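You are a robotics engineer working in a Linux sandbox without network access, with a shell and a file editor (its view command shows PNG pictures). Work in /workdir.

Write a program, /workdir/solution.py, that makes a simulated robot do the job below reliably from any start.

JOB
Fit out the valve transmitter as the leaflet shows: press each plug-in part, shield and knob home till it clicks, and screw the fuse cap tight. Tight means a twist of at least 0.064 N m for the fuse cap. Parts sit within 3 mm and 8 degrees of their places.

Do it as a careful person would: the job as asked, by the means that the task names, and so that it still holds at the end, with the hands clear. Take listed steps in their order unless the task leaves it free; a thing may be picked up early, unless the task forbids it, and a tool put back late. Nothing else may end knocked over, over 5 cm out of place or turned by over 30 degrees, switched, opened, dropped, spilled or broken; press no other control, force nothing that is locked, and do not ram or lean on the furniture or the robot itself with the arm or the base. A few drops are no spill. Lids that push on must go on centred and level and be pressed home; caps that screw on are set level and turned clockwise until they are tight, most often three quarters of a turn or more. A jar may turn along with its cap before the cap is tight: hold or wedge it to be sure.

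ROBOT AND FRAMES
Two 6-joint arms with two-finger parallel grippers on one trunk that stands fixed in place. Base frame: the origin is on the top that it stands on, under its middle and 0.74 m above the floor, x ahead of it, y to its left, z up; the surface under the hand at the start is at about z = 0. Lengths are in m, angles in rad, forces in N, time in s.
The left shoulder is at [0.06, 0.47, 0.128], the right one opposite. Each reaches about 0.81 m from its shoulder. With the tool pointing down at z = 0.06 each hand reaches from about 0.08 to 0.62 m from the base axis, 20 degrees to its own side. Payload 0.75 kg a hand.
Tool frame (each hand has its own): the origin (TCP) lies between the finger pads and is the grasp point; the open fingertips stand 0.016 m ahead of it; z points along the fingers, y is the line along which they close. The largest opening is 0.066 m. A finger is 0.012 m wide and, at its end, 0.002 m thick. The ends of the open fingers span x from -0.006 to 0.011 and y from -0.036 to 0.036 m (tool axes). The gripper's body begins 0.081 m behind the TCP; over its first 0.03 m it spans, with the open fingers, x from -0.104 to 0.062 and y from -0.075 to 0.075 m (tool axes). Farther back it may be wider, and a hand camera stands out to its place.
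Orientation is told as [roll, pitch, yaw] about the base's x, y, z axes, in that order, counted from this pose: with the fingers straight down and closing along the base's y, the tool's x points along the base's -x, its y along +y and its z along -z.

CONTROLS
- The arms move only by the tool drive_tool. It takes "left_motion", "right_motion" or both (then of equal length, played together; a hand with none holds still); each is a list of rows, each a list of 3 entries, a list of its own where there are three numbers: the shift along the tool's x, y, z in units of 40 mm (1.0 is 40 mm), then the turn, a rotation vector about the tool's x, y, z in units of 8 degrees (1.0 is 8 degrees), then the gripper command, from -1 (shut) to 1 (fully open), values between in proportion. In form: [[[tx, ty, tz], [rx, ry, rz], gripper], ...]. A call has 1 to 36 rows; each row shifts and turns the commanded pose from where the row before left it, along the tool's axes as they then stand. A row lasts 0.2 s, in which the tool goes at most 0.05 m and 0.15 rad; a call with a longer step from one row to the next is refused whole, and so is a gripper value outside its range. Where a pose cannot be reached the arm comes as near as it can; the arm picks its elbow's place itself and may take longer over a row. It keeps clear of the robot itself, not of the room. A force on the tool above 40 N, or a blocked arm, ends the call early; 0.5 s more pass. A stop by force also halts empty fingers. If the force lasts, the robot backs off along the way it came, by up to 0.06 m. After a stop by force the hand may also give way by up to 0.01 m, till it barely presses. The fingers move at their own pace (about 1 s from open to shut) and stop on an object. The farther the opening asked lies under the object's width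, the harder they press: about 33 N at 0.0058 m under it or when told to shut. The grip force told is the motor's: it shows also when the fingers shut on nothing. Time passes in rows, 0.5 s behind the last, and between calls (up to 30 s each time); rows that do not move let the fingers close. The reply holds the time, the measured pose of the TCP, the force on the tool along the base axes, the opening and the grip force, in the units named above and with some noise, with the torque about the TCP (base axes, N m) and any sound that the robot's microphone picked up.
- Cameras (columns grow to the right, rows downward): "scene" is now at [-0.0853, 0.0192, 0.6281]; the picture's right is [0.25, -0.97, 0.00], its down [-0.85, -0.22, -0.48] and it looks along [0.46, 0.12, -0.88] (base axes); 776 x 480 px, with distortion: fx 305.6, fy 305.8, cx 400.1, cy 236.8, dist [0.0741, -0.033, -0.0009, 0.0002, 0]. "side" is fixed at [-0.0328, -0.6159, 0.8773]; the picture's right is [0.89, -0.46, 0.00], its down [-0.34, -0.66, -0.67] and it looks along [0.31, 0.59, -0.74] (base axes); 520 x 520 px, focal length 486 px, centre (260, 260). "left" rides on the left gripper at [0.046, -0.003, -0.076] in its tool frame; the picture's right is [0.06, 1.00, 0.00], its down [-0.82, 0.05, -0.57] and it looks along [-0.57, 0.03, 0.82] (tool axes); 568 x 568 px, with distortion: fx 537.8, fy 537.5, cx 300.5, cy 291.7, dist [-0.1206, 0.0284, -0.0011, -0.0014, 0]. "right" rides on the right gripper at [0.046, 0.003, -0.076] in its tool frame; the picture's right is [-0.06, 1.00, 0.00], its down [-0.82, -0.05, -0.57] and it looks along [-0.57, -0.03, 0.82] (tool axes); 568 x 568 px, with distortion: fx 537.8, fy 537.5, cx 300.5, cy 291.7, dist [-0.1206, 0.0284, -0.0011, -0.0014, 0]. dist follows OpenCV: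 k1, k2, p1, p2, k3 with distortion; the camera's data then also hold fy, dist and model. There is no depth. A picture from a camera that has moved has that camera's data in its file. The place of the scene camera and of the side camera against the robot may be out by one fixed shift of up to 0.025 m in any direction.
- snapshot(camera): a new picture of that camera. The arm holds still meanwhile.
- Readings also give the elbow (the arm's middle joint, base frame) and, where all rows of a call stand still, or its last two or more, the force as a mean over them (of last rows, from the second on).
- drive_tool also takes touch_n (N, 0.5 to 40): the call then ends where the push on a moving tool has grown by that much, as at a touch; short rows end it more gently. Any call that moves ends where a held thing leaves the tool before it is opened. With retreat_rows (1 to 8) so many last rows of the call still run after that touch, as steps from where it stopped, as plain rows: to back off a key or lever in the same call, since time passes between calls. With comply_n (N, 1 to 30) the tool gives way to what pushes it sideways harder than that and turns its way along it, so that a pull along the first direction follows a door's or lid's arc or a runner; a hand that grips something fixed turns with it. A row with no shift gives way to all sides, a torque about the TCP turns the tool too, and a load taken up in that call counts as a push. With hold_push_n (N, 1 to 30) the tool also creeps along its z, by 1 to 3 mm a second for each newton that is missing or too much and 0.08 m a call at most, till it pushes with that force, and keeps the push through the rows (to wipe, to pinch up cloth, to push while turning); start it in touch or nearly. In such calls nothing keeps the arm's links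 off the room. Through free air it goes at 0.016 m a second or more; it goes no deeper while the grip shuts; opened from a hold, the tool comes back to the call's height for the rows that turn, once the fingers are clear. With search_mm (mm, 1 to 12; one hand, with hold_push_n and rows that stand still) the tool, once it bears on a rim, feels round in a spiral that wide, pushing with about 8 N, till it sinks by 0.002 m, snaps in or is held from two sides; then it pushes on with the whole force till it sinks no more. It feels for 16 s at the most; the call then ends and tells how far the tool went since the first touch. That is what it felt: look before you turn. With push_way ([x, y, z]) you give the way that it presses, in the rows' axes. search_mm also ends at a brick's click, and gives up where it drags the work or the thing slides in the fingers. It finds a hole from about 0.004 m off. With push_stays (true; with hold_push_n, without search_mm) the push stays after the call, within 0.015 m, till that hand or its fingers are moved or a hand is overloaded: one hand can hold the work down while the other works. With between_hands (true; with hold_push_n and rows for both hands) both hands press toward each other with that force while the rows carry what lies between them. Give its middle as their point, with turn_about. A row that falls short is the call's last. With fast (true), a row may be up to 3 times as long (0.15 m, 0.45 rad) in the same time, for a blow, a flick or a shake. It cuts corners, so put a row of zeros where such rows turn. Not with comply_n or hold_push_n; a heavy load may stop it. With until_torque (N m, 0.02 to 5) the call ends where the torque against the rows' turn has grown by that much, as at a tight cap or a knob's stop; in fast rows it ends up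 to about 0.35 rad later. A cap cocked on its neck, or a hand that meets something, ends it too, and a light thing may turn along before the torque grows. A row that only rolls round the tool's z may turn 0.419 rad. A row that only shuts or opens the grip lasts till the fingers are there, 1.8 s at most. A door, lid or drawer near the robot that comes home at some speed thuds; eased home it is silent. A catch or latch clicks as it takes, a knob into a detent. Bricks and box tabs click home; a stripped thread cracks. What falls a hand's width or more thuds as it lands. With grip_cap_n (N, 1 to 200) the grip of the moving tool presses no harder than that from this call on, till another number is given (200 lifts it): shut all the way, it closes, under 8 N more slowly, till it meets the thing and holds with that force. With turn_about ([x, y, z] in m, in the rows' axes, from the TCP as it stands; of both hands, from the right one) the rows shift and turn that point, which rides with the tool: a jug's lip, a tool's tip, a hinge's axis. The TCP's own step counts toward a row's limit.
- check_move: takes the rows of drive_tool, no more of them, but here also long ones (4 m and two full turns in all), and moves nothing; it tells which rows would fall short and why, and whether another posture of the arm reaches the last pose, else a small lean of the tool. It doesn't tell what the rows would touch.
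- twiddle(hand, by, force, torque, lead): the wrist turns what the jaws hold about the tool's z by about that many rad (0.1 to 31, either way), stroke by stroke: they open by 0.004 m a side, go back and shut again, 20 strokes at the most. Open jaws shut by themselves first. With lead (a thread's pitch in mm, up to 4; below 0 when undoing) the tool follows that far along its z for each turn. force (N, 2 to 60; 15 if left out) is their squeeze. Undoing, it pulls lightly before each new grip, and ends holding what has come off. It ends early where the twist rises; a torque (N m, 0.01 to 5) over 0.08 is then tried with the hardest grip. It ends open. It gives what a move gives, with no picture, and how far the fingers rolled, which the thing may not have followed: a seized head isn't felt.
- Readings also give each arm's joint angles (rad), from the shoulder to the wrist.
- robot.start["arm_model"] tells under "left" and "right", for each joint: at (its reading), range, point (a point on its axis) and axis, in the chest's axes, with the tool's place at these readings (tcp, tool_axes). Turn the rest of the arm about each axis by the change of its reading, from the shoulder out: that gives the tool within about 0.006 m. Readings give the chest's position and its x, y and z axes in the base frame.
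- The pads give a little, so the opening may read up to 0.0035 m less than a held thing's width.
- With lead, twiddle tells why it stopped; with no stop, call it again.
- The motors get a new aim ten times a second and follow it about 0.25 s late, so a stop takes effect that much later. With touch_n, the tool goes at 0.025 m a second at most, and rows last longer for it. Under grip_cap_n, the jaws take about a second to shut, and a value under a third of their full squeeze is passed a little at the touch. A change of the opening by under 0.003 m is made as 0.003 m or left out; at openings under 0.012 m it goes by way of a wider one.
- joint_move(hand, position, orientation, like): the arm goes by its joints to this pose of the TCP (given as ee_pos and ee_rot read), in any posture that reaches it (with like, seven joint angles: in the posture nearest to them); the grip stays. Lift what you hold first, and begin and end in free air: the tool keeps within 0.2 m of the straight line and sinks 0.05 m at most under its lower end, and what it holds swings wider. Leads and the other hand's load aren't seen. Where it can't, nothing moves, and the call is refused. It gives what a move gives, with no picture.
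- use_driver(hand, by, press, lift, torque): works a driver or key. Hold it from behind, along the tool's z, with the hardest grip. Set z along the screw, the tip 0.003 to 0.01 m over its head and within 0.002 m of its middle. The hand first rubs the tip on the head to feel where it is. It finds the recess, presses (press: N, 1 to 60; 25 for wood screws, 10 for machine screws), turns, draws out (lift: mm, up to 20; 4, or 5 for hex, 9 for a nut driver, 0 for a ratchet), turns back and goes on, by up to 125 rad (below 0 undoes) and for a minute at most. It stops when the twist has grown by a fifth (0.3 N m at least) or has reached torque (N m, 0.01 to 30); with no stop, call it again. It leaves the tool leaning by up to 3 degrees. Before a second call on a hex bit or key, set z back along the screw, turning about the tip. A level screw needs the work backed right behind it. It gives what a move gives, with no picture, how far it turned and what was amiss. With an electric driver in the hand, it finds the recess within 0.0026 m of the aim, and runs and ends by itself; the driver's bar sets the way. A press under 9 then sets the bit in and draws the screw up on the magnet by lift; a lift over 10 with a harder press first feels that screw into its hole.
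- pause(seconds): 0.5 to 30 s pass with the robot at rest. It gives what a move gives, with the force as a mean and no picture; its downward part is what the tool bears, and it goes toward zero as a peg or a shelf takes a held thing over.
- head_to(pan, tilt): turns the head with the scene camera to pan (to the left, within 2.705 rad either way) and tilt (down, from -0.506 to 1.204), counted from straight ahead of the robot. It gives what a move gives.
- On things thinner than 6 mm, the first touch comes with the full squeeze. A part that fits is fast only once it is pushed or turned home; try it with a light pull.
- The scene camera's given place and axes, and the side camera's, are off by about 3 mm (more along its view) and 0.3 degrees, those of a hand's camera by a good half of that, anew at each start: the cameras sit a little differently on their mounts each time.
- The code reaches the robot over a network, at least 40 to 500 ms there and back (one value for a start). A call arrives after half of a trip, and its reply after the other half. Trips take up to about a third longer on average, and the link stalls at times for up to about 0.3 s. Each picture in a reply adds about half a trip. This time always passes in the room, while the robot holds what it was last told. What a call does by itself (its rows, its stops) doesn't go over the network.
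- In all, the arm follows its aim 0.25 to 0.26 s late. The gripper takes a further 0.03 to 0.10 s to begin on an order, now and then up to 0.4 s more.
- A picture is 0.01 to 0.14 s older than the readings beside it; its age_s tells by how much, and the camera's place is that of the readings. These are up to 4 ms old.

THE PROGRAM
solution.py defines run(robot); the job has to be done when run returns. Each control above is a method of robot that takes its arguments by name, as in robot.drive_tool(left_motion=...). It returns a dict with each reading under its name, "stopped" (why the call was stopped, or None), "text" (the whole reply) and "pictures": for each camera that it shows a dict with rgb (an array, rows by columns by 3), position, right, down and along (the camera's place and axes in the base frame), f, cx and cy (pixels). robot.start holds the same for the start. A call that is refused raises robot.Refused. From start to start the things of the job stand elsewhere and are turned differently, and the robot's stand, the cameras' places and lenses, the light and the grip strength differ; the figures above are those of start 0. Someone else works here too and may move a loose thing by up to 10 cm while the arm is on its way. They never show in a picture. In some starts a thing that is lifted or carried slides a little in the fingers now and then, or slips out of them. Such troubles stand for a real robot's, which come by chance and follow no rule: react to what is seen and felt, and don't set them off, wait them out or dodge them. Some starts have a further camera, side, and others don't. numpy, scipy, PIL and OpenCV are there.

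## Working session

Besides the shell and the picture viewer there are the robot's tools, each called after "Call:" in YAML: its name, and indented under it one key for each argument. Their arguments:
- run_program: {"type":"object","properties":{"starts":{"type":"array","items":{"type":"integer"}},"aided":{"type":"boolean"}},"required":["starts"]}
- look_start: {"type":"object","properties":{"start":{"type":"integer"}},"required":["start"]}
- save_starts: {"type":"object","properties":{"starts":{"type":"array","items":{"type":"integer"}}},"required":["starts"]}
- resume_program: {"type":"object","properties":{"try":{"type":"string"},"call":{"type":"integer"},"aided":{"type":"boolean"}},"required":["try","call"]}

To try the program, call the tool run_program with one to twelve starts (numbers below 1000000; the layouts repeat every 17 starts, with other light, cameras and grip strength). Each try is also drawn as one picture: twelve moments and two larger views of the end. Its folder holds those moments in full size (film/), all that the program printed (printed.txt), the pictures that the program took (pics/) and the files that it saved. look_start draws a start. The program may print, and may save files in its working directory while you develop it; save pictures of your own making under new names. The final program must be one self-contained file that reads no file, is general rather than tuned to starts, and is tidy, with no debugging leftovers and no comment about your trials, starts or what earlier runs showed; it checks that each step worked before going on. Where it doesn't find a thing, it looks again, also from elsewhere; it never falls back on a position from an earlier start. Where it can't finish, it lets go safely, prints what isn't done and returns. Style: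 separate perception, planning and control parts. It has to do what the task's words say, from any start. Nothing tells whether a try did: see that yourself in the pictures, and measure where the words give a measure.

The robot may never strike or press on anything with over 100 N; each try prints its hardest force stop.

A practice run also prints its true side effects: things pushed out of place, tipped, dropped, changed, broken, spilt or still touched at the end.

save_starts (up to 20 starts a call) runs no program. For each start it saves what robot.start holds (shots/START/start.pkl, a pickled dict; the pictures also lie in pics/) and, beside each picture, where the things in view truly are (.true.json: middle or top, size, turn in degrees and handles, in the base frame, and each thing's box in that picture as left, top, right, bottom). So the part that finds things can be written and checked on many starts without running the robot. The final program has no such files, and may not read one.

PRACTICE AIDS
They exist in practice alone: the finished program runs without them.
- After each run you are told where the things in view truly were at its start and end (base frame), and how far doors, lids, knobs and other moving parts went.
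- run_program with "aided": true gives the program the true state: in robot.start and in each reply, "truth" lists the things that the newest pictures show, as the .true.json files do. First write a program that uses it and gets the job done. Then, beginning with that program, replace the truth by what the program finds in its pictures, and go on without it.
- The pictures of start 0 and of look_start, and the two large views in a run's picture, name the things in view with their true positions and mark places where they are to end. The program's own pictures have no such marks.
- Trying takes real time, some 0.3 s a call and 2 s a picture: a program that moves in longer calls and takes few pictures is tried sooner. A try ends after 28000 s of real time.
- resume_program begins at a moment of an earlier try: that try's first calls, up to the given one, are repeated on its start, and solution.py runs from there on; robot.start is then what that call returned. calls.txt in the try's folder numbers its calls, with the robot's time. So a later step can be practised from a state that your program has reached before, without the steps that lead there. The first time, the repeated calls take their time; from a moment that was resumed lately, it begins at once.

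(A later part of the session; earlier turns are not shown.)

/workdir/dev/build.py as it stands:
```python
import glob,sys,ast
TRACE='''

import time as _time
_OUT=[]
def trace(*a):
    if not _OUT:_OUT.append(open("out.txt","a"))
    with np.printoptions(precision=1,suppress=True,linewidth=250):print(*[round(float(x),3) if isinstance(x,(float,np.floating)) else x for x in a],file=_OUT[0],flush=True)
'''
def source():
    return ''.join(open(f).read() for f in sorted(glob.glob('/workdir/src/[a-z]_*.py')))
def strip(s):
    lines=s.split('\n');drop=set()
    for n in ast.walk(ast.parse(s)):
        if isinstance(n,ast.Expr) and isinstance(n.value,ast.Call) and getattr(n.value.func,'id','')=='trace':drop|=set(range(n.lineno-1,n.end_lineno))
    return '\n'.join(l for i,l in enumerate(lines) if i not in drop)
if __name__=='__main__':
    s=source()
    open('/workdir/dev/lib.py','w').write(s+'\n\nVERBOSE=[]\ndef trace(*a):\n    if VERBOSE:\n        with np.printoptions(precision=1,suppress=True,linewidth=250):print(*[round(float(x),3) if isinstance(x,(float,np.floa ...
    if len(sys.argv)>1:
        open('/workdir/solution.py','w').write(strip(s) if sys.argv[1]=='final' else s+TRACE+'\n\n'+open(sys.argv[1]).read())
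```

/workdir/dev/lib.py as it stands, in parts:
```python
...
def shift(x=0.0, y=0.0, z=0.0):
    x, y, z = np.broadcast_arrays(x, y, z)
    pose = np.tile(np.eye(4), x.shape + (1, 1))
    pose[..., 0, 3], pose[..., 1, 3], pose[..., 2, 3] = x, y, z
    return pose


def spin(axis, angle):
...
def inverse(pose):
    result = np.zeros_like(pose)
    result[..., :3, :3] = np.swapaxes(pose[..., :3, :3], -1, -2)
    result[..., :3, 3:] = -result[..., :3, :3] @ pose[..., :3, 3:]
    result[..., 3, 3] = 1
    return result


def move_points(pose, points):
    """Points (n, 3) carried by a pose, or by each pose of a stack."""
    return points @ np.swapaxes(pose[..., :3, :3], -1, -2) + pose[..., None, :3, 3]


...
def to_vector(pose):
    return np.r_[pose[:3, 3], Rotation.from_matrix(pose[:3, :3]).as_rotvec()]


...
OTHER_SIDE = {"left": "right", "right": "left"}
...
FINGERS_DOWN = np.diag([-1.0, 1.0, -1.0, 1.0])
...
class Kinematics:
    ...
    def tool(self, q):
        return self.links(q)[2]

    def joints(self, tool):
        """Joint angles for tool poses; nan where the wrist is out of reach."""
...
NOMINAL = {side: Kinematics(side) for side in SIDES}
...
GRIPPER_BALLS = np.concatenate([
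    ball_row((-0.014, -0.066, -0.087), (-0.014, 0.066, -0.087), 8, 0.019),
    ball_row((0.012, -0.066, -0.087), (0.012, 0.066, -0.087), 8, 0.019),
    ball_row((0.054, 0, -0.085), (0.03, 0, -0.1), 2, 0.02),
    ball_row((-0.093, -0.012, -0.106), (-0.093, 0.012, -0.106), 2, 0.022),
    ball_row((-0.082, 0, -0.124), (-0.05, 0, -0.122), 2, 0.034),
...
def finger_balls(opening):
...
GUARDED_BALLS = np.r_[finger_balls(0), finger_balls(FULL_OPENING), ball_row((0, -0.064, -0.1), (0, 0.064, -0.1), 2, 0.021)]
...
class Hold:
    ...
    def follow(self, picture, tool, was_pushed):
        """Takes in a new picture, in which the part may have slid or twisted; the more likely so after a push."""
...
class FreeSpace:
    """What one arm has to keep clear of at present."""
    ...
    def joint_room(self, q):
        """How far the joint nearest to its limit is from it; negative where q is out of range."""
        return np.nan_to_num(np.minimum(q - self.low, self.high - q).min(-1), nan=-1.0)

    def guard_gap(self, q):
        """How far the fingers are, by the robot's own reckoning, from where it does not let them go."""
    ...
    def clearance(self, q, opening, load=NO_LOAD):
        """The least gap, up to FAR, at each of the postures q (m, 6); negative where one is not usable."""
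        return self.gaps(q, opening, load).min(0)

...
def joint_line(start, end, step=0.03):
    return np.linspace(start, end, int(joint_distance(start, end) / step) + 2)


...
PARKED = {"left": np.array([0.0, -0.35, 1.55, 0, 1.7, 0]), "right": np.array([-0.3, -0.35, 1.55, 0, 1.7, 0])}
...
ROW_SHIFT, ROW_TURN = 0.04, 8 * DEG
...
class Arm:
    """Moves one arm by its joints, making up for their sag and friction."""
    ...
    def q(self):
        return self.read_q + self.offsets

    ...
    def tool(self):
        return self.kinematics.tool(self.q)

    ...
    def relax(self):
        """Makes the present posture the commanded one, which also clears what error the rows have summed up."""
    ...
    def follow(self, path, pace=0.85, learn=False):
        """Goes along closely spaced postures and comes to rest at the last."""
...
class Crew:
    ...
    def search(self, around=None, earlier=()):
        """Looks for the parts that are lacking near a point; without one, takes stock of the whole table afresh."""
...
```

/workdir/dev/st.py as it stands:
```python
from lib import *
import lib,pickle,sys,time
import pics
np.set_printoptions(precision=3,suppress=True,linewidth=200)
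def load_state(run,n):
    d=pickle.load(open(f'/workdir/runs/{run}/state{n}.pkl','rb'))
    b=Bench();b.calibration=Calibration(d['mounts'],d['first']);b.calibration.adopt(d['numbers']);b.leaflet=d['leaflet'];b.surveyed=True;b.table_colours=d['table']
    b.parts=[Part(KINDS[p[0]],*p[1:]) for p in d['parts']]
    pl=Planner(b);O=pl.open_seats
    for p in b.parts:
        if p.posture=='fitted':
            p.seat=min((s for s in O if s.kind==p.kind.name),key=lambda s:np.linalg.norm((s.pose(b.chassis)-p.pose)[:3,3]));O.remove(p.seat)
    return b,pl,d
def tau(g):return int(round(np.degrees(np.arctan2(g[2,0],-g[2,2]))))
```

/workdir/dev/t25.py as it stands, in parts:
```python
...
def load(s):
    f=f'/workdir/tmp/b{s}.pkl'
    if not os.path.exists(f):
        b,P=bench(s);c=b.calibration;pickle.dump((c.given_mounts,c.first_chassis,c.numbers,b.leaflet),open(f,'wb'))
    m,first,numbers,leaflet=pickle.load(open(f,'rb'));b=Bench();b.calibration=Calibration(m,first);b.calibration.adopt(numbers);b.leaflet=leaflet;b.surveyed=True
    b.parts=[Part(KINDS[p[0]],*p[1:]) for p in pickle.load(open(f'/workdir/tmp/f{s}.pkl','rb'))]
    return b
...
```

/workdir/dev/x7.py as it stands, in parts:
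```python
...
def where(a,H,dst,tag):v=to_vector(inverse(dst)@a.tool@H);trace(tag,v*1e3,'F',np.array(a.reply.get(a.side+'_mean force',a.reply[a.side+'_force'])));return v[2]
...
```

Call:
run_program:
  starts: [141]
  aided: true

```text
start 141: the program ran to its end; ended at 73 s after 38 calls; force stops 0; side effects: none; picture: runs/048_start141/film.png
truly, at the start (base frame, m): anode cooler middle [0.131, 0.15, 0.009], turned -34.0 degrees; anode cooler middle [0.02, 0.346, 0.009], turned -140.0 degrees; cartridge fuse middle [0.432, -0.273, 0.019], turned -145.0 degrees; output valve middle [0.14, 0.211, 0.019], turned 82.0 degrees; output valve middle [0.235, 0.477, 0.018], turned -127.0 degrees; tank coil middle [0.564, 0.348, 0.015], turned 7.0 degrees; antenna relay middle [0.435, 0.085, 0.014], turned -169.0 degrees; small valve middle [0.41, -0.321, 0.01], turned 101.0 degrees; valve shield middle [0.381, -0.21, 0.016], turned -71.0 degrees; small valve middle [0.327, -0.353, 0.01], turned -175.0 degrees; valve shield middle [0.27, -0.343, 0.016], turned -101.0 degrees; small valve middle [0.279, -0.442, 0.01], turned -85.0 degrees; valve shield middle [0.392, -0.414, 0.016], turned -6.0 degrees; red crystal middle [0.136, -0.349, 0.005], turned -173.0 degrees; yellow crystal middle [0.151, -0.214, 0.005], turned -137.0 degrees; blue crystal middle [0.343, -0.272, 0.005], turned -104.0 degrees
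truly, at the end (base frame, m): anode cooler middle [0.131, 0.15, 0.009], turned -34.0 degrees; anode cooler middle [0.02, 0.346, 0.009], turned -140.0 degrees; cartridge fuse middle [0.432, -0.273, 0.019], turned -145.0 degrees; output valve middle [0.14, 0.211, 0.019], turned 82.0 degrees; output valve middle [0.235, 0.477, 0.018], turned -127.0 degrees; tank coil middle [0.564, 0.348, 0.015], turned 7.0 degrees; antenna relay middle [0.435, 0.085, 0.014], turned -169.0 degrees; small valve middle [0.41, -0.321, 0.01], turned 101.0 degrees; valve shield middle [0.381, -0.21, 0.016], turned -71.0 degrees; small valve middle [0.327, -0.353, 0.01], turned -175.0 degrees; valve shield middle [0.27, -0.343, 0.016], turned -101.0 degrees; small valve middle [0.279, -0.442, 0.01], turned -85.0 degrees; valve shield middle [0.392, -0.414, 0.016], turned -6.0 degrees; red crystal middle [0.136, -0.349, 0.005], turned -173.0 degrees; yellow crystal middle [0.151, -0.214, 0.005], turned -137.0 degrees; blue crystal middle [0.343, -0.272, 0.005], turned -104.0 degrees
  0.25  2.49 -0.55  1.4  -2.68] every row is in reach
2 [-1.28  0.1   2.53 -0.68  1.36  2.83] every row is in reach
2 [-1.28  0.17  2.54 -0.69  1.3   2.89] every row is in reach
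2 [-1.28  0.22  2.54 -0.7   1.26  2.92] every row is in reach
3 [-1.29  0.06  2.56 -0.67  1.42  0.45] every row is in reach
3 [-1.29  0.14  2.56 -0.68  1.36  0.51] every row is in reach
3 [-1.29  0.19  2.57 -0.69  1.32  0.54] every row is in reach
4 [-1.28 -0.02  2.57 -0.67  1.35  0.14] left hand would fall short: row 1 (row 1: the arm would meet the robot's body; short by 0.007 m and 0.0 rad; no clear posture reaches the last pose from here; it does with the tool turned by [0.175, 0.157, -0.122] rad about the base axes)
4 [-1.28  0.06  2.58 -0.68  1.29  0.19] left hand would fall short: row 1 (row 1: the arm would meet the robot's body; short by 0.008 m and 0.0 rad; no clear posture reaches the last pose from here; it does with the tool turned by [0.175, 0.157, -0.122] rad about the base axes)
4 [-1.28  0.11  2.59 -0.69  1.25  0.23] left hand would fall short: row 1 (row 1: the arm would meet the robot's body; short by 0.011 m and 0.0 rad; no clear posture reaches the last pose from here; it does with the tool turned by [0.175, 0.157, -0.122] rad about the base axes)
5 [-1.28  0.1   2.53 -0.66  1.43 -2.92] left hand would fall short: row 1 (row 1: the arm would meet the robot's body; short by 0.005 m and 0.0 rad; no clear posture reaches the last pose from here; it does with the tool turned by [0.175, 0.157, -0.122] rad about the base axes)
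5 [-1.28  0.17  2.54 -0.67  1.37 -2.87] left hand would fall short: row 1 (row 1: the arm would meet the robot's body; short by 0.007 m and 0.0 rad; no clear posture reaches the last pose from here; it does with the tool turned by [0.175, 0.157, -0.122] rad about the base axes)
5 [-1.28  0.22  2.54 -0.67  1.33 -2.83] left hand would fall short: row 1 (row 1: the arm would meet the robot's body; short by 0.008 m and 0.0 rad; no clear posture reaches the last pose from here; it does with the tool turned by [0.175, 0.157, -0.122] rad about the base axes)
6 [-1.26  0.1   2.53 -0.69  1.35  2.73] every row is in reach
6 [-1.26  0.18  2.54 -0.7   1.29  2.78] every row is in reach
6 [-1.26  0.23  2.54 -0.71  1.25  2.82] left hand would fall short: row 1 (row 1: the arm would meet the robot's body; short by 0.003 m and 0.0 rad; no clear posture reaches the last pose from here; it does with the tool turned by [0.105, 0.244, 0.0] rad about the base axes)
```

```bash
cd /workdir && export OMP_NUM_THREADS=1 OPENBLAS_NUM_THREADS=1; cat > dev/t82.py <<'E'
from st import *
K=NOMINAL['left'];sp=FreeSpace(K,np.zeros(6),0.0,[],PARKED['right'])
for r in ('038_start39','038_start48'):
    o=pickle.load(open(f'/workdir/runs/{r}/q.pkl','rb'))
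    o=[t for t in o if 'every row' in t[3] or ('body' in t[3] and 'no clear' in t[3])]
    Q=np.array([t[0] for t in o]);bad=np.array(['body' in t[3] for t in o]);G=sp.guard_gap(Q)*1e3
    short=np.array([float(re.search(r'short by ([\d.]+)',t[3]).group(1))*1e3 if 'body' in t[3] else 0 for t in o])
    T=K.tool(Q);br=np.degrees(np.arctan2(T[:,1,3]-.47,T[:,0,3]-.06))
    print(r,len(o))
    for b0 in range(-125,20,15):
        s=(br>=b0)&(br<b0+15)
        print(b0,s.sum(),[ '%d/%d'%((bad&s&(G>=g)&(G<g+3)).sum(),(s&(G>=g)&(G<g+3)).sum()) for g in range(-9,15,3)])
    for i in np.flatnonzero(bad&(G>4))[:14]:print(Q[i].round(2),round(br[i]),G[i].round(1),short[i],(T[i,:3,3]*1e3).round())
E
cd dev && python t82.py
```

```text
038_start39 1081
-125 6 ['0/0', '2/2', '1/1', '0/0', '1/1', '0/0', '0/0', '1/1']
-110 24 ['1/1', '3/3', '2/2', '3/3', '6/7', '3/6', '0/0', '0/0']
-95 38 ['2/2', '8/9', '3/5', '1/6', '4/4', '2/6', '0/0', '0/2']
-80 77 ['5/5', '9/10', '8/14', '2/13', '0/9', '0/14', '0/2', '0/1']
-65 128 ['9/9', '15/23', '4/20', '0/24', '0/22', '0/23', '0/1', '0/3']
-50 172 ['7/10', '14/20', '5/25', '0/37', '0/35', '0/35', '0/2', '0/2']
-35 193 ['5/6', '30/40', '5/25', '1/33', '0/33', '0/43', '0/3', '0/0']
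-20 199 ['11/11', '29/34', '10/25', '6/38', '1/43', '0/31', '0/2', '0/2']
-5 152 ['0/0', '21/26', '14/23', '7/27', '1/25', '1/38', '0/0', '0/1']
10 92 ['3/3', '11/12', '18/20', '7/17', '0/18', '0/15', '0/0', '0/2']
[-1.08  0.26  2.55  0.84  1.3  -2.37] -14 4.4 3.0 [246. 424.  27.]
[-1.13  0.15  2.43 -0.46  1.55  0.29] -102 5.8 21.0 [ 29. 329.  63.]
[-0.93 -0.14  2.47 -0.4   1.47 -0.59] -85 6.1 9.0 [ 72. 326.  81.]
[-1.24 -0.01  2.4  -0.3   1.52 -0.17] -95 5.5 9.0 [ 46. 328.  73.]
[-0.94 -0.2   2.56 -0.56  1.47 -0.11] -100 5.1 26.0 [ 35. 325.  88.]
[-1.23 -0.15  2.6  -0.22  1.1   0.91] -87 6.0 15.0 [ 67. 335.  22.]
[-1.11  0.27  2.41 -0.43  1.43  2.2 ] -97 8.1 23.0 [ 41. 324.  28.]
[-0.98 -0.02  2.56 -0.52  1.36  1.87] -98 4.4 31.0 [ 41. 326.  52.]
[-1.07  0.18  2.43 -0.44  1.46 -0.88] -96 8.8 13.0 [ 44. 322.  44.]
[ 0.32 -0.48  2.86 -0.38  0.45  0.07] 8 7.6 7.0 [246. 498.  17.]
[-1.15 -0.27  2.81 -0.94  0.98  1.78] -112 12.3 33.0 [-10. 297.  39.]
[-0.71 -0.03  2.65 -0.83  1.28 -1.16] -91 16.9 8.0 [ 56. 286.  56.]
[-1.06 -0.14  2.52 -0.47  1.37 -0.79] -96 8.8 13.0 [ 44. 318.  67.]
[-0.09 -0.42  2.7   0.17  0.87 -0.73] 4 4.1 3.0 [221. 481.  33.]
038_start48 1092
-125 5 ['0/0', '0/0', '1/1', '2/2', '1/1', '0/0', '1/1', '0/0']
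-110 17 ['0/0', '4/4', '3/3', '2/2', '2/2', '1/1', '0/0', '0/0']
-95 50 ['2/2', '10/10', '6/8', '4/6', '6/9', '4/9', '0/1', '0/0']
-80 87 ['6/6', '12/14', '3/9', '2/18', '0/20', '2/15', '0/0', '0/1']
-65 129 ['5/7', '19/24', '6/20', '0/28', '1/24', '1/18', '0/1', '0/0']
-50 158 ['9/11', '17/24', '4/26', '1/34', '0/27', '0/27', '0/1', '0/0']
-35 201 ['5/7', '33/40', '11/35', '1/41', '1/33', '0/29', '0/2', '0/1']
-20 173 ['8/9', '30/33', '16/28', '2/22', '2/39', '1/31', '0/0', '0/1']
-5 188 ['8/8', '20/22', '25/34', '9/38', '2/33', '0/33', '0/1', '0/1']
10 84 ['5/6', '10/10', '11/12', '7/20', '2/14', '0/15', '0/0', '0/1']
[-1.29 -0.2   2.59 -0.37  1.19 -1.69] -101 4.5 43.0 [ 32. 327.  43.]
[-1.16 -0.28  2.62 -0.34  1.07 -1.84] -89 8.4 20.0 [ 63. 317.  38.]
[-0.77 -0.46  2.8  -0.32  0.7   0.91] -58 6.0 10.0 [148. 327.  21.]
[-1.01  0.07  2.46 -0.38  1.42 -1.25] -89 4.9 16.0 [ 63. 329.  48.]
[-1.24 -0.18  2.54 -0.2   1.2   1.33] -86 4.6 15.0 [ 71. 328.  41.]
[-0.21 -0.5   2.84 -0.26  0.55 -0.18] -21 5.0 7.0 [227. 407.  22.]
[ 0.09 -0.34  2.67  0.19  0.79  0.92] 14 4.8 5.0 [236. 512.  26.]
[-1.19 -0.02  2.44 -0.34  1.42 -0.66] -95 6.4 19.0 [ 48. 323.  58.]
[-0.54  0.05  2.64  0.89  1.17  1.27] 16 22.9 10.0 [250. 523.  34.]
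[-1.02 -0.01  2.42 -0.39  1.55 -0.05] -90 4.3 7.0 [ 59. 327.  78.]
[-1.18  0.08  2.61 -0.54  1.2   0.65] -111 9.4 6.0 [ 11. 340.  18.]
[-0.39 -0.41  2.81 -0.77  0.74  1.59] -52 6.1 6.0 [177. 320.  31.]
[-1.21 -0.16  2.49 -0.22  1.33 -1.71] -87 4.8 17.0 [ 67. 330.  58.]
[ 0.83 -0.06  2.58 -0.7   1.2  -0.49] 8 4.4 5.0 [244. 495.  45.]
```

```bash
cd /workdir && export OMP_NUM_THREADS=1 OPENBLAS_NUM_THREADS=1; cat > dev/t83.py <<'E'
from st import *
from scipy.optimize import minimize
K=NOMINAL['left']
o=sum((pickle.load(open(f'/workdir/runs/{r}/q.pkl','rb')) for r in ('038_start39','038_start48')),[])
o=[t for t in o if 'every row' in t[3] or ('body' in t[3] and 'no clear' in t[3])]
Q=np.array([t[0] for t in o]);bad=np.array(['body' in t[3] for t in o])
T=K.tool(Q);br=np.degrees(np.arctan2(T[:,1,3]-.47,T[:,0,3]-.06))
W=np.where(br<-75,3.,1.)
def sets():
    yield 'guarded',GUARDED_BALLS
    yield 'open',finger_balls(.066)
    yield 'open+rail',np.r_[finger_balls(.066),GRIPPER_BALLS[:16]]
def gap(p,C,R):
    c,s=np.cos(p[6]/100),np.sin(p[6]/100);d=C-p[:3];d=np.stack([c*d[...,0]+s*d[...,1],c*d[...,1]-s*d[...,0],d[...,2]],-1)
    e=np.maximum(np.abs(d)-np.abs(p[3:6]),0)
    return (np.sqrt((e*e).sum(-1))-p[7]-R).min(1)
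for name,B in sets():
    C=((move_points(T,B[:,:3])-(0.06,.47,0))*1e3).astype(np.float32);R=(B[:,3]*1e3).astype(np.float32)
    keep=np.unique(np.argsort(np.linalg.norm(C-(0,0,57),axis=2)-R,axis=1)[:,:6]);C,R=C[:,keep],R[keep]
    def loss(p):
        g=gap(p.astype(np.float32),C,R);pr=0.004+0.992/(1+np.exp(np.clip(g/1.5,-30,30)))
        return -(W*np.log(np.where(bad,pr,1-pr))).sum()
    for p0 in ([0,0,57,37,27,1,0,72.5],[-30,0,57,70,35,1,0,70],[0,0,40,70,70,30,0,30]):
        p0=np.array(p0,float);r=minimize(loss,p0,method='Powell',options=dict(maxfev=1500,xtol=.05,ftol=1e-4))
        g=gap(r.x,C,R);print(name,round(loss(p0)),round(r.fun),r.x.round(1),'missed>3:',(bad&(g>3)).sum(),'>6',(bad&(g>6)).sum(),'false<-3',(~bad&(g<-3)).sum(),flush=True)
E
cd dev && time python t83.py
```

```text
guarded 1231 849 [-22.1   8.6  58.6  41.7  26.2   0.    8.7  89.9] missed>3: 32 >6 9 false<-3 43
guarded 1555 883 [-39.9  37.   58.5  55.9  56.9  -0.   10.9  90. ] missed>3: 35 >6 8 false<-3 49
guarded 3353 882 [-64.4  49.5  58.2  77.1  72.7  -0.   12.9  90.7] missed>3: 38 >6 8 false<-3 49
open 1392 992 [-30.4  12.3  58.6  50.1  31.5  -0.    9.1  89.6] missed>3: 62 >6 33 false<-3 43
open 1558 996 [-53.8  16.7  58.6  72.7  38.5  -0.   10.1  89.6] missed>3: 66 >6 33 false<-3 46
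open 3331 1188 [-18.5  41.  -71.3  32.7  57.8 133.   12.   90.5] missed>3: 70 >6 34 false<-3 80
open+rail 1324 1009 [-25.1  27.7  52.7  41.7  47.9  -0.   14.6  89.2] missed>3: 63 >6 15 false<-3 80
open+rail 1697 1004 [-41.3  13.1  52.7  59.3  37.5   0.   17.8  88.8] missed>3: 65 >6 19 false<-3 73
open+rail 3239 1165 [-55.7 235.5 -38.9  30.6 256.9 -92.5  18.4  90.6] missed>3: 67 >6 19 false<-3 103
real	1m48.870s
user	1m48.556s
sys	0m0.238s
```

```bash
cd /workdir && export OMP_NUM_THREADS=1 OPENBLAS_NUM_THREADS=1; cat > dev/t84.py <<'E'
from st import *
from scipy.optimize import least_squares
K=NOMINAL['left']
o=sum((pickle.load(open(f'/workdir/runs/{r}/q.pkl','rb')) for r in ('038_start39','038_start48')),[])
o=[t for t in o if 'every row' in t[3] or ('body' in t[3] and 'no clear' in t[3])]
Q=np.array([t[0] for t in o]);bad=np.array(['body' in t[3] for t in o])
T=K.tool(Q);br=np.degrees(np.arctan2(T[:,1,3]-.47,T[:,0,3]-.06))
W=np.where(br<-75,2.,1.);Rm=T[:,:3,:3];P=(T[:,:3,3]-(.06,.47,0))*1e3
def gap(p,nb):
    B=p[:4*nb].reshape(nb,4);H=p[4*nb:].reshape(-1,4);H=np.r_[H,H*(1,-1,1,1)]
    C=np.einsum('nij,kj->nki',Rm,H[:,:3])+P[:,None]
    D=np.linalg.norm(C[:,:,None]-B[:,:3],axis=3)-H[:,3,None]-B[:,3]
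    return D.reshape(len(D),-1)
rng=np.random.default_rng(int(sys.argv[1]));t0=time.time();best=1e9
while time.time()-t0<150:
    nb=rng.integers(2,5);nh=rng.integers(3,6)
    B=np.array([(21,-16,58,90),(-25,-20,58,90),(21,16,58,90),(0,0,120,85)])[:nb]+rng.normal(0,3,(nb,4))
    H=np.array([(2,36,8,8),(0,44,-25,17),(0,46,-60,25),(0,60,-95,24),(0,10,-10,8)])[:nh]+rng.normal(0,3,(nh,4))
    p=np.r_[B.ravel(),H.ravel()];p0=p.copy()
    for s in (3,1.5,.8):
        def res(p):
            g=gap(p,nb).min(1);pr=0.003+0.994/(1+np.exp(np.clip(g/s,-30,30)))
            return np.r_[np.sqrt(-2*W*np.log(np.where(bad,pr,1-pr))),(p-p0)/15]
        r=least_squares(res,p,max_nfev=25);p=r.x
    g=gap(p,nb).min(1)
    if r.cost<best+40:
        best=min(best,r.cost);print(nb,nh,round(r.cost),'err',((g<0)!=bad).sum(),'missed>3:',(bad&(g>3)).sum(),'>6',(bad&(g>6)).sum(),'false<-3',(~bad&(g<-3)).sum(),p.round().astype(int).reshape(-1,4).tolist(),flush=True)
E
cd dev && (python t84.py 1 > ../tmp/o1.txt & python t84.py 2 > ../tmp/o2.txt; wait); tail -n 4 ../tmp/o1.txt ../tmp/o2.txt
```

```text
==> ../tmp/o1.txt <==
4 5 599 err 219 missed>3: 10 >6 2 false<-3 20 [[34, -23, 57, 84], [-22, -25, 60, 96], [42, 25, 60, 78], [1, -2, 119, 85], [3, 32, 8, 1], [0, 33, -28, 16], [1, 32, -64, 30], [-2, 69, -109, 15], [1, 11, -11, 4]]
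3 4 597 err 217 missed>3: 10 >6 2 false<-3 19 [[34, -23, 57, 86], [-21, -29, 61, 93], [45, 25, 60, 77], [3, 32, 8, 0], [0, 33, -28, 14], [1, 32, -64, 28], [-2, 70, -110, 12]]
3 5 598 err 220 missed>3: 10 >6 2 false<-3 20 [[34, -23, 57, 84], [-21, -27, 60, 94], [45, 25, 60, 76], [3, 32, 8, 1], [0, 33, -28, 16], [1, 32, -64, 30], [-2, 70, -110, 14], [-2, 16, -14, 5]]
4 5 598 err 217 missed>3: 10 >6 2 false<-3 21 [[33, -23, 57, 85], [-21, -27, 60, 95], [44, 25, 60, 78], [-1, -4, 121, 85], [3, 32, 8, 0], [0, 33, -27, 15], [1, 32, -64, 29], [-2, 71, -112, 13], [0, 16, -12, 3]]

==> ../tmp/o2.txt <==
4 3 656 err 227 missed>3: 12 >6 3 false<-3 23 [[33, -23, 57, 87], [-21, -28, 60, 95], [41, 24, 60, 82], [1, 1, 117, 88], [3, 32, 8, -1], [0, 34, -28, 14], [-1, 32, -70, 31]]
4 3 656 err 228 missed>3: 12 >6 3 false<-3 22 [[33, -23, 57, 88], [-21, -26, 60, 98], [41, 24, 60, 83], [2, -2, 123, 82], [3, 32, 8, -2], [0, 34, -28, 13], [-1, 32, -70, 30]]
3 4 599 err 219 missed>3: 10 >6 2 false<-3 19 [[34, -23, 57, 87], [-21, -29, 61, 95], [45, 25, 60, 79], [3, 32, 8, -2], [0, 33, -28, 13], [1, 32, -64, 27], [-2, 70, -110, 11]]
3 5 598 err 217 missed>3: 10 >6 2 false<-3 20 [[34, -23, 57, 81], [-22, -23, 60, 96], [44, 25, 60, 74], [3, 32, 8, 4], [0, 33, -28, 18], [1, 32, -64, 33], [-2, 71, -113, 17], [-1, 9, -11, 6]]
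```

```bash
cd /workdir && cat > dev/x17.py <<'E'
import pickle
def run(robot):
    seed=int(abs(robot.start['left_ee_pos'][0])*1e4);rng=np.random.default_rng(seed);out=[]
    B=np.array([[34,-23,57,86],[-21,-28,60,94],[45,25,60,77]])*1e-3
    H=np.array([[3,32,8,0],[0,33,-28,14],[1,32,-64,28],[-2,70,-110,12]])*1e-3;H=np.r_[H,H*(1,-1,1,1)]
    for side,m,N in (('left',1,450),('right',-1,250)):
        arm=Arm(robot,side);K=NOMINAL[side];arm.relax()
        q0=np.array([-0.9*m,-0.05,2.0,0,1.3,0]);arm.follow(joint_line(arm.q,q0));arm.relax()
        sp=FreeSpace(K,np.zeros(6),0.0,[],PARKED[OTHER_SIDE[side]]);sp.guard_gap=lambda q:np.full(len(q),.04);n0=len(out)
        while len(out)<n0+N:
            n=6000;r=rng.uniform(0.10,0.21,n);b=rng.uniform(-2.3,-1.15,n);z=rng.uniform(0.008,0.07,n)
            T=shift(0.06+r*np.cos(b),m*(0.47+r*np.sin(b)),z)@spin(Z,rng.uniform(-np.pi,np.pi,n))@spin(X,rng.uniform(-.7,.7,n))@spin(Y,rng.uniform(-1.1,1.1,n))@FINGERS_DOWN
            Q=K.joints(T);ok=(sp.joint_room(Q)>0.03)&(np.abs(Q[:,5])<2.9);T,Q=T[ok],Q[ok]
            C=(move_points(T,H[:,:3])-(.06,m*.47,0))*(1,m,1)
            G=(np.linalg.norm(C[:,:,None]-B[:,:3],axis=3)-H[:,3,None]-B[:,3]).min((1,2));C=sp.clearance(Q,0.02)
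            pick=(C>-0.003)&(G>-0.006)&(G<0.009)
            for t,q,g,c in zip(T[pick],Q[pick],G[pick],C[pick]):
                step=to_vector(inverse(arm.aim)@t)
                R=robot.check_move(**{side+'_motion':[[(step[:3]/ROW_SHIFT).tolist(),(step[3:]/ROW_TURN).tolist(),1.0]]})
                out.append((q,side,g,R['text']))
                if len(out)>=n0+N:break
    pickle.dump(out,open('q.pkl','wb'))
E
python dev/build.py dev/x17.py
```

```text
(no output)
```

Call:
run_program:
  starts: [141,56]
  aided: true

```text
start 141: the program ran to its end; ended at 306 s after 706 calls; force stops 0; side effects: none; picture: runs/049_start141/film.png
truly, at the start (base frame, m): anode cooler middle [0.131, 0.15, 0.009], turned -34.0 degrees; anode cooler middle [0.02, 0.346, 0.009], turned -140.0 degrees; cartridge fuse middle [0.432, -0.273, 0.019], turned -145.0 degrees; output valve middle [0.14, 0.211, 0.019], turned 82.0 degrees; output valve middle [0.235, 0.477, 0.018], turned -127.0 degrees; tank coil middle [0.564, 0.348, 0.015], turned 7.0 degrees; antenna relay middle [0.435, 0.085, 0.014], turned -169.0 degrees; small valve middle [0.41, -0.321, 0.01], turned 101.0 degrees; valve shield middle [0.381, -0.21, 0.016], turned -71.0 degrees; small valve middle [0.327, -0.353, 0.01], turned -175.0 degrees; valve shield middle [0.27, -0.343, 0.016], turned -101.0 degrees; small valve middle [0.279, -0.442, 0.01], turned -85.0 degrees; valve shield middle [0.392, -0.414, 0.016], turned -6.0 degrees; red crystal middle [0.136, -0.349, 0.005], turned -173.0 degrees; yellow crystal middle [0.151, -0.214, 0.005], turned -137.0 degrees; blue crystal middle [0.343, -0.272, 0.005], turned -104.0 degrees
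truly, at the end (base frame, m): anode cooler middle [0.131, 0.15, 0.009], turned -34.0 degrees; anode cooler middle [0.02, 0.346, 0.009], turned -140.0 degrees; cartridge fuse middle [0.432, -0.273, 0.019], turned -145.0 degrees; output valve middle [0.14, 0.211, 0.019], turned 82.0 degrees; output valve middle [0.235, 0.477, 0.018], turned -127.0 degrees; tank coil middle [0.564, 0.348, 0.015], turned 7.0 degrees; antenna relay middle [0.435, 0.085, 0.014], turned -169.0 degrees; small valve middle [0.41, -0.321, 0.01], turned 101.0 degrees; valve shield middle [0.381, -0.21, 0.016], turned -71.0 degrees; small valve middle [0.327, -0.353, 0.01], turned -175.0 degrees; valve shield middle [0.27, -0.343, 0.016], turned -101.0 degrees; small valve middle [0.279, -0.442, 0.01], turned -85.0 degrees; valve shield middle [0.392, -0.414, 0.016], turned -6.0 degrees; red crystal middle [0.136, -0.349, 0.005], turned -173.0 degrees; yellow crystal middle [0.151, -0.214, 0.005], turned -137.0 degrees; blue crystal middle [0.343, -0.272, 0.005], turned -104.0 degrees

start 56: the program ran to its end; ended at 132 s after 706 calls; force stops 0; side effects: none; picture: runs/049_start56/film.png
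truly, at the start (base frame, m): anode cooler middle [0.131, 0.15, 0.009], turned -34.0 degrees; anode cooler middle [0.02, 0.346, 0.009], turned -140.0 degrees; cartridge fuse middle [0.432, -0.273, 0.019], turned -145.0 degrees; output valve middle [0.14, 0.211, 0.019], turned 82.0 degrees; output valve middle [0.235, 0.477, 0.018], turned -127.0 degrees; tank coil middle [0.564, 0.348, 0.015], turned 7.0 degrees; antenna relay middle [0.435, 0.085, 0.014], turned -169.0 degrees; small valve middle [0.41, -0.321, 0.01], turned 101.0 degrees; valve shield middle [0.381, -0.21, 0.016], turned -71.0 degrees; small valve middle [0.327, -0.353, 0.01], turned -175.0 degrees; valve shield middle [0.27, -0.343, 0.016], turned -101.0 degrees; small valve middle [0.279, -0.442, 0.01], turned -85.0 degrees; valve shield middle [0.392, -0.414, 0.016], turned -6.0 degrees; red crystal middle [0.136, -0.349, 0.005], turned -173.0 degrees; yellow crystal middle [0.151, -0.214, 0.005], turned -137.0 degrees; blue crystal middle [0.343, -0.272, 0.005], turned -104.0 degrees
truly, at the end (base frame, m): anode cooler middle [0.131, 0.15, 0.009], turned -34.0 degrees; anode cooler middle [0.02, 0.346, 0.009], turned -140.0 degrees; cartridge fuse middle [0.432, -0.273, 0.019], turned -145.0 degrees; output valve middle [0.14, 0.211, 0.019], turned 82.0 degrees; output valve middle [0.235, 0.477, 0.018], turned -127.0 degrees; tank coil middle [0.564, 0.348, 0.015], turned 7.0 degrees; antenna relay middle [0.435, 0.085, 0.014], turned -169.0 degrees; small valve middle [0.41, -0.321, 0.01], turned 101.0 degrees; valve shield middle [0.381, -0.21, 0.016], turned -71.0 degrees; small valve middle [0.327, -0.353, 0.01], turned -175.0 degrees; valve shield middle [0.27, -0.343, 0.016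], turned -101.0 degrees; small valve middle [0.279, -0.442, 0.01], turned -85.0 degrees; valve shield middle [0.392, -0.414, 0.016], turned -6.0 degrees; red crystal middle [0.136, -0.349, 0.005], turned -173.0 degrees; yellow crystal middle [0.151, -0.214, 0.005], turned -137.0 degrees; blue crystal middle [0.343, -0.272, 0.005], turned -104.0 degrees
```

```bash
cd /workdir && export OMP_NUM_THREADS=1 OPENBLAS_NUM_THREADS=1; cat > dev/t85.py <<'E'
from st import *
from scipy.optimize import least_squares
o=[(t[0],'left',0,t[3],0) for r in ('038_start39','038_start48') for t in pickle.load(open(f'/workdir/runs/{r}/q.pkl','rb'))]
o+=[(*t,1) for r in ('049_start141','049_start56') for t in pickle.load(open(f'/workdir/runs/{r}/q.pkl','rb'))]
o=[t for t in o if 'every row' in t[3] or ('body' in t[3] and 'no clear' in t[3])]
bad=np.array(['body' in t[3] for t in o]);right=np.array([t[1]=='right' for t in o]);new=np.array([t[4]==1 for t in o]);G0=np.array([t[2] for t in o])*1e3
M=np.diag([1,-1,1,1.])
T=np.array([NOMINAL[t[1]].tool(t[0]) for t in o]);T[right]=M@T[right]@M
if sys.argv[1]=='0':
  for s in (new&~right,right):print(['%d/%d'%((bad&s&(G0>=g)&(G0<g+2)).sum(),(s&(G0>=g)&(G0<g+2)).sum()) for g in range(-6,10,2)])
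use=~right if len(sys.argv)<3 else right|True
Rm=T[:,:3,:3];P=(T[:,:3,3]-(.06,.47,0))*1e3
def gap(p,nb):
    B=p[:4*nb].reshape(nb,4);H=p[4*nb:].reshape(-1,4);H=np.r_[H,H*(1,-1,1,1)]
    C=np.einsum('nij,kj->nki',Rm,H[:,:3])+P[:,None]
    D=np.linalg.norm(C[:,:,None]-B[:,:3],axis=3)-H[:,3,None]-B[:,3]
    return D.reshape(len(D),-1)
rng=np.random.default_rng(int(sys.argv[1]));t0=time.time();best=1e9
while time.time()-t0<100:
    nb=rng.integers(3,5);nh=rng.integers(4,7)
    B=np.array([[34,-23,57,86],[-21,-28,60,94],[45,25,60,77],(-50,-25,58,80)])[:nb]+rng.normal(0,4,(nb,4))
    H=np.array([[3,32,8,0],[0,33,-28,14],[1,32,-64,28],[-2,70,-110,12],(0,34,-8,6),(0,36,-45,20)])[:nh]+rng.normal(0,3,(nh,4))
    p=np.r_[B.ravel(),H.ravel()];p0=p.copy()
    for s in (2,1):
        def res(p):
            g=gap(p,nb).min(1);pr=0.003+0.994/(1+np.exp(np.clip(g/s,-30,30)))
            return np.r_[np.sqrt(-2*np.log(np.where(bad,pr,1-pr)))[use],(p-p0)/15]
        r=least_squares(res,p,max_nfev=20);p=r.x
    g=gap(p,nb).min(1)
    if r.cost<best+10:
        best=min(best,r.cost);print(nb,nh,round(r.cost),*[('err',((g<0)!=bad)[u].sum(),(bad&(g>3))[u].sum(),(bad&(g>6))[u].sum(),(~bad&(g<-3))[u].sum()) for u in (~right,right)],p.round().astype(int).reshape(-1,4).tolist(),flush=True)
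E
cd dev && (python t85.py 0 > ../tmp/o1.txt & python t85.py 2 all > ../tmp/o2.txt; wait); head -2 ../tmp/o1.txt; tail -n 3 ../tmp/o1.txt ../tmp/o2.txt | sed 's/np.int64//g'
```

```text
['85/93', '74/107', '61/110', '21/111', '15/121', '9/128', '2/134', '1/77']
['47/55', '34/56', '25/67', '9/58', '6/82', '1/67', '0/70', '1/42']
==> ../tmp/o1.txt <==
4 5 778 ('err', (309), (23), (3), (27)) ('err', (74), (3), (1), (12)) [[34, -23, 58, 81], [-20, -24, 62, 93], [46, 25, 60, 72], [-59, -33, 52, 82], [9, 35, 13, -4], [0, 33, -30, 19], [0, 31, -66, 34], [-1, 56, -94, 21], [-3, 36, 14, -4]]
4 6 687 ('err', (272), (12), (3), (18)) ('err', (72), (2), (1), (8)) [[35, -24, 57, 82], [-20, -24, 61, 95], [44, 25, 60, 76], [-51, -31, 55, 85], [9, 35, 13, -5], [-1, 33, -27, 16], [-3, 24, -75, 38], [0, 56, -90, 19], [-3, 35, 13, -5], [23, 57, -44, -3]]
3 5 686 ('err', (283), (13), (4), (8)) ('err', (63), (3), (1), (10)) [[35, -24, 57, 81], [-20, -27, 61, 91], [42, 25, 59, 76], [3, 32, 7, 4], [20, 55, -42, 0], [-3, 21, -79, 41], [0, 57, -92, 19], [-19, 52, -30, -2]]

==> ../tmp/o2.txt <==
4 4 980 ('err', (339), (27), (3), (26)) ('err', (65), (3), (1), (10)) [[35, -23, 58, 86], [-21, -16, 62, 107], [47, 25, 60, 77], [-53, -23, 58, 82], [3, 32, 8, -2], [0, 33, -33, 14], [1, 31, -67, 29], [-1, 55, -93, 16]]
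3 6 801 ('err', (279), (11), (6), (7)) ('err', (52), (2), (1), (5)) [[35, -24, 57, 78], [-20, -23, 61, 91], [46, 25, 59, 70], [3, 32, 7, 7], [-22, 56, -44, 0], [20, 21, -77, 23], [-1, 57, -92, 22], [-17, 52, -20, -4], [20, 54, -43, 4]]
```

```bash
cd /workdir && export OMP_NUM_THREADS=1 OPENBLAS_NUM_THREADS=1; python - <<'E'
s=open('dev/t85.py').read()
s=s[:s.index("if sys.argv[1]=='0'")]+'''
Rm=T[:,:3,:3];P=(T[:,:3,3]-(.06,.47,0))*1e3
def gap(p):
    B=p[:12].reshape(3,4);H=p[12:].reshape(-1,4);H=np.r_[H,H*(1,-1,1,1)]
    C=np.einsum('nij,kj->nki',Rm,H[:,:3])+P[:,None]
    D=np.linalg.norm(C[:,:,None]-B[:,:3],axis=3)-H[:,3,None]-B[:,3]
    return D.min((1,2))
rng=np.random.default_rng(int(sys.argv[1]));t0=time.time();best=1e9
B=np.array([[35,-24,57,80],[-20,-25,61,92],[44,25,59,73]])
H=np.array([[10,35,14,0],[-5,35,14,0],[20,54,-43,2],[-21,55,-43,2],[12,46,-15,2],[-12,46,-15,2],[0,57,-92,21],[20,21,-77,23],[-10,21,-77,23]])
pb=np.r_[B.ravel(),H.ravel()].astype(float);p0=pb.copy()
while time.time()-t0<80:
    p=pb+rng.normal(0,2,len(pb))
    for s in (1.5,.9):
        def res(p):
            g=gap(p);pr=0.003+0.994/(1+np.exp(np.clip(g/s,-30,30)))
            return np.r_[np.sqrt(-2*np.log(np.where(bad,pr,1-pr))),(p-p0)/10]
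        r=least_squares(res,p,max_nfev=12);p=r.x
    g=gap(p.round())
    if r.cost<best:
        best=r.cost;pb=p;print(round(r.cost),'err',((g<0)!=bad).sum(),[int((bad&(g>m)).sum()) for m in (1,2,3,4,6)],(~bad&(g<-3)).sum(),p.round().astype(int).reshape(-1,4).tolist(),flush=True)
'''
open('dev/t86.py','w').write(s)
E
cd dev && (python t86.py 0 > ../tmp/o1.txt & python t86.py 2 > ../tmp/o2.txt; wait); tail -n 2 ../tmp/o1.txt ../tmp/o2.txt | sed 's/np.int64//g'; cat ../src/a_geometry.py | sed -n '60,122p'
```

```text
==> ../tmp/o1.txt <==
696 err 302 [87, 32, 11, 6, 4] 11 [[35, -24, 58, 76], [-21, -27, 61, 86], [43, 25, 58, 72], [10, 36, 14, -1], [-2, 35, 13, 1], [21, 54, -46, 5], [-24, 57, -43, 0], [13, 45, -20, 4], [-18, 52, -19, -4], [0, 57, -92, 23], [45, 7, -87, 12], [-10, 21, -77, 23]]
696 err 306 [98, 37, 13, 6, 4] 8 [[35, -24, 58, 76], [-21, -27, 61, 86], [43, 25, 58, 71], [10, 36, 14, -1], [-2, 35, 12, 1], [21, 54, -46, 5], [-24, 57, -43, 0], [13, 45, -20, 4], [-18, 53, -19, -4], [0, 57, -92, 23], [45, 7, -87, 12], [-10, 21, -77, 23]]

==> ../tmp/o2.txt <==
696 err 293 [86, 31, 11, 6, 4] 11 [[35, -24, 58, 76], [-21, -27, 61, 86], [43, 25, 58, 72], [10, 36, 14, -1], [-2, 35, 12, 1], [21, 55, -46, 5], [-24, 57, -43, 0], [13, 45, -20, 4], [-17, 52, -19, -3], [0, 57, -92, 23], [46, 7, -87, 11], [-10, 21, -77, 23]]
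696 err 299 [83, 30, 16, 8, 5] 11 [[35, -24, 58, 76], [-21, -26, 61, 87], [42, 25, 58, 72], [10, 36, 14, -1], [-2, 35, 12, 1], [21, 54, -47, 6], [-24, 57, -43, 0], [13, 45, -20, 5], [-18, 53, -19, -3], [-1, 58, -93, 22], [46, 8, -87, 11], [-10, 21, -77, 23]]
def move_points(pose, points):
    """Points (n, 3) carried by a pose, or by each pose of a stack."""
    return points @ np.swapaxes(pose[..., :3, :3], -1, -2) + pose[..., None, :3, 3]


def from_vector(vector):
    """The pose for a shift and a rotation vector, six numbers in all."""
    return make_pose(cv2.Rodrigues(np.array(vector[3:], float))[0], vector[:3])


def to_vector(pose):
    return np.r_[pose[:3, 3], Rotation.from_matrix(pose[:3, :3]).as_rotvec()]


def is_near(pose, other, distance, angle):
    change = to_vector(inverse(pose) @ other)
    return np.linalg.norm(change[:3]) < distance and np.linalg.norm(change[3:]) < angle


def unit(vector):
    return vector / (np.linalg.norm(vector, axis=-1, keepdims=True) + 1e-12)


def angle_between(a, b):
    return np.arctan2(np.linalg.norm(np.cross(a, b)), np.dot(a, b))


def aligned(pose, axis, direction, about=None):
    """The pose turned the shortest way until one of its axes lies along a direction."""
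    about = pose[:3, 3] if about is None else about
    turn = unit(np.cross(pose[:3, axis], direction)) * angle_between(pose[:3, axis], direction)
    return shift(*about) @ from_vector(np.r_[0, 0, 0, turn]) @ shift(*-about) @ pose


def blend(start, end, share):
    """The pose a share of the straight way from start to end."""
    return start @ from_vector(share * to_vector(inverse(start) @ end))


class Solid:
    """A box, or a cylinder round its own z axis, that the arms keep clear of."""

    def __init__(self, pose, half, is_round=False, padding=0.0):
        self.pose, self.half, self.is_round, self.padding = pose, np.array(half, float), is_round, padding
        self.extent = np.abs(pose[:3, :3]) @ self.half + padding

    @classmethod
    def box(cls, frame, xs, ys, zs):
        bounds = np.array([xs, ys, zs])
        return cls(frame @ shift(*bounds.mean(1)), np.abs(bounds[:, 1] - bounds[:, 0]) / 2)

    @classmethod
    def post(cls, frame, radius, bottom, top):
        return cls(frame @ shift(z=(bottom + top) / 2), (radius, radius, (top - bottom) / 2), True)

    def distance(self, points):
        """Signed distance of points from the surface."""
        local = np.abs((points - self.pose[:3, 3]) @ self.pose[:3, :3])
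        if self.is_round:
            beyond = np.stack([np.hypot(local[..., 0], local[..., 1]), local[..., 2]], -1) - self.half[1:]
        else:
            beyond = local - self.half
        return np.linalg.norm(np.maximum(beyond, 0), axis=-1) + np.minimum(beyond.max(-1), 0) - self.padding
```

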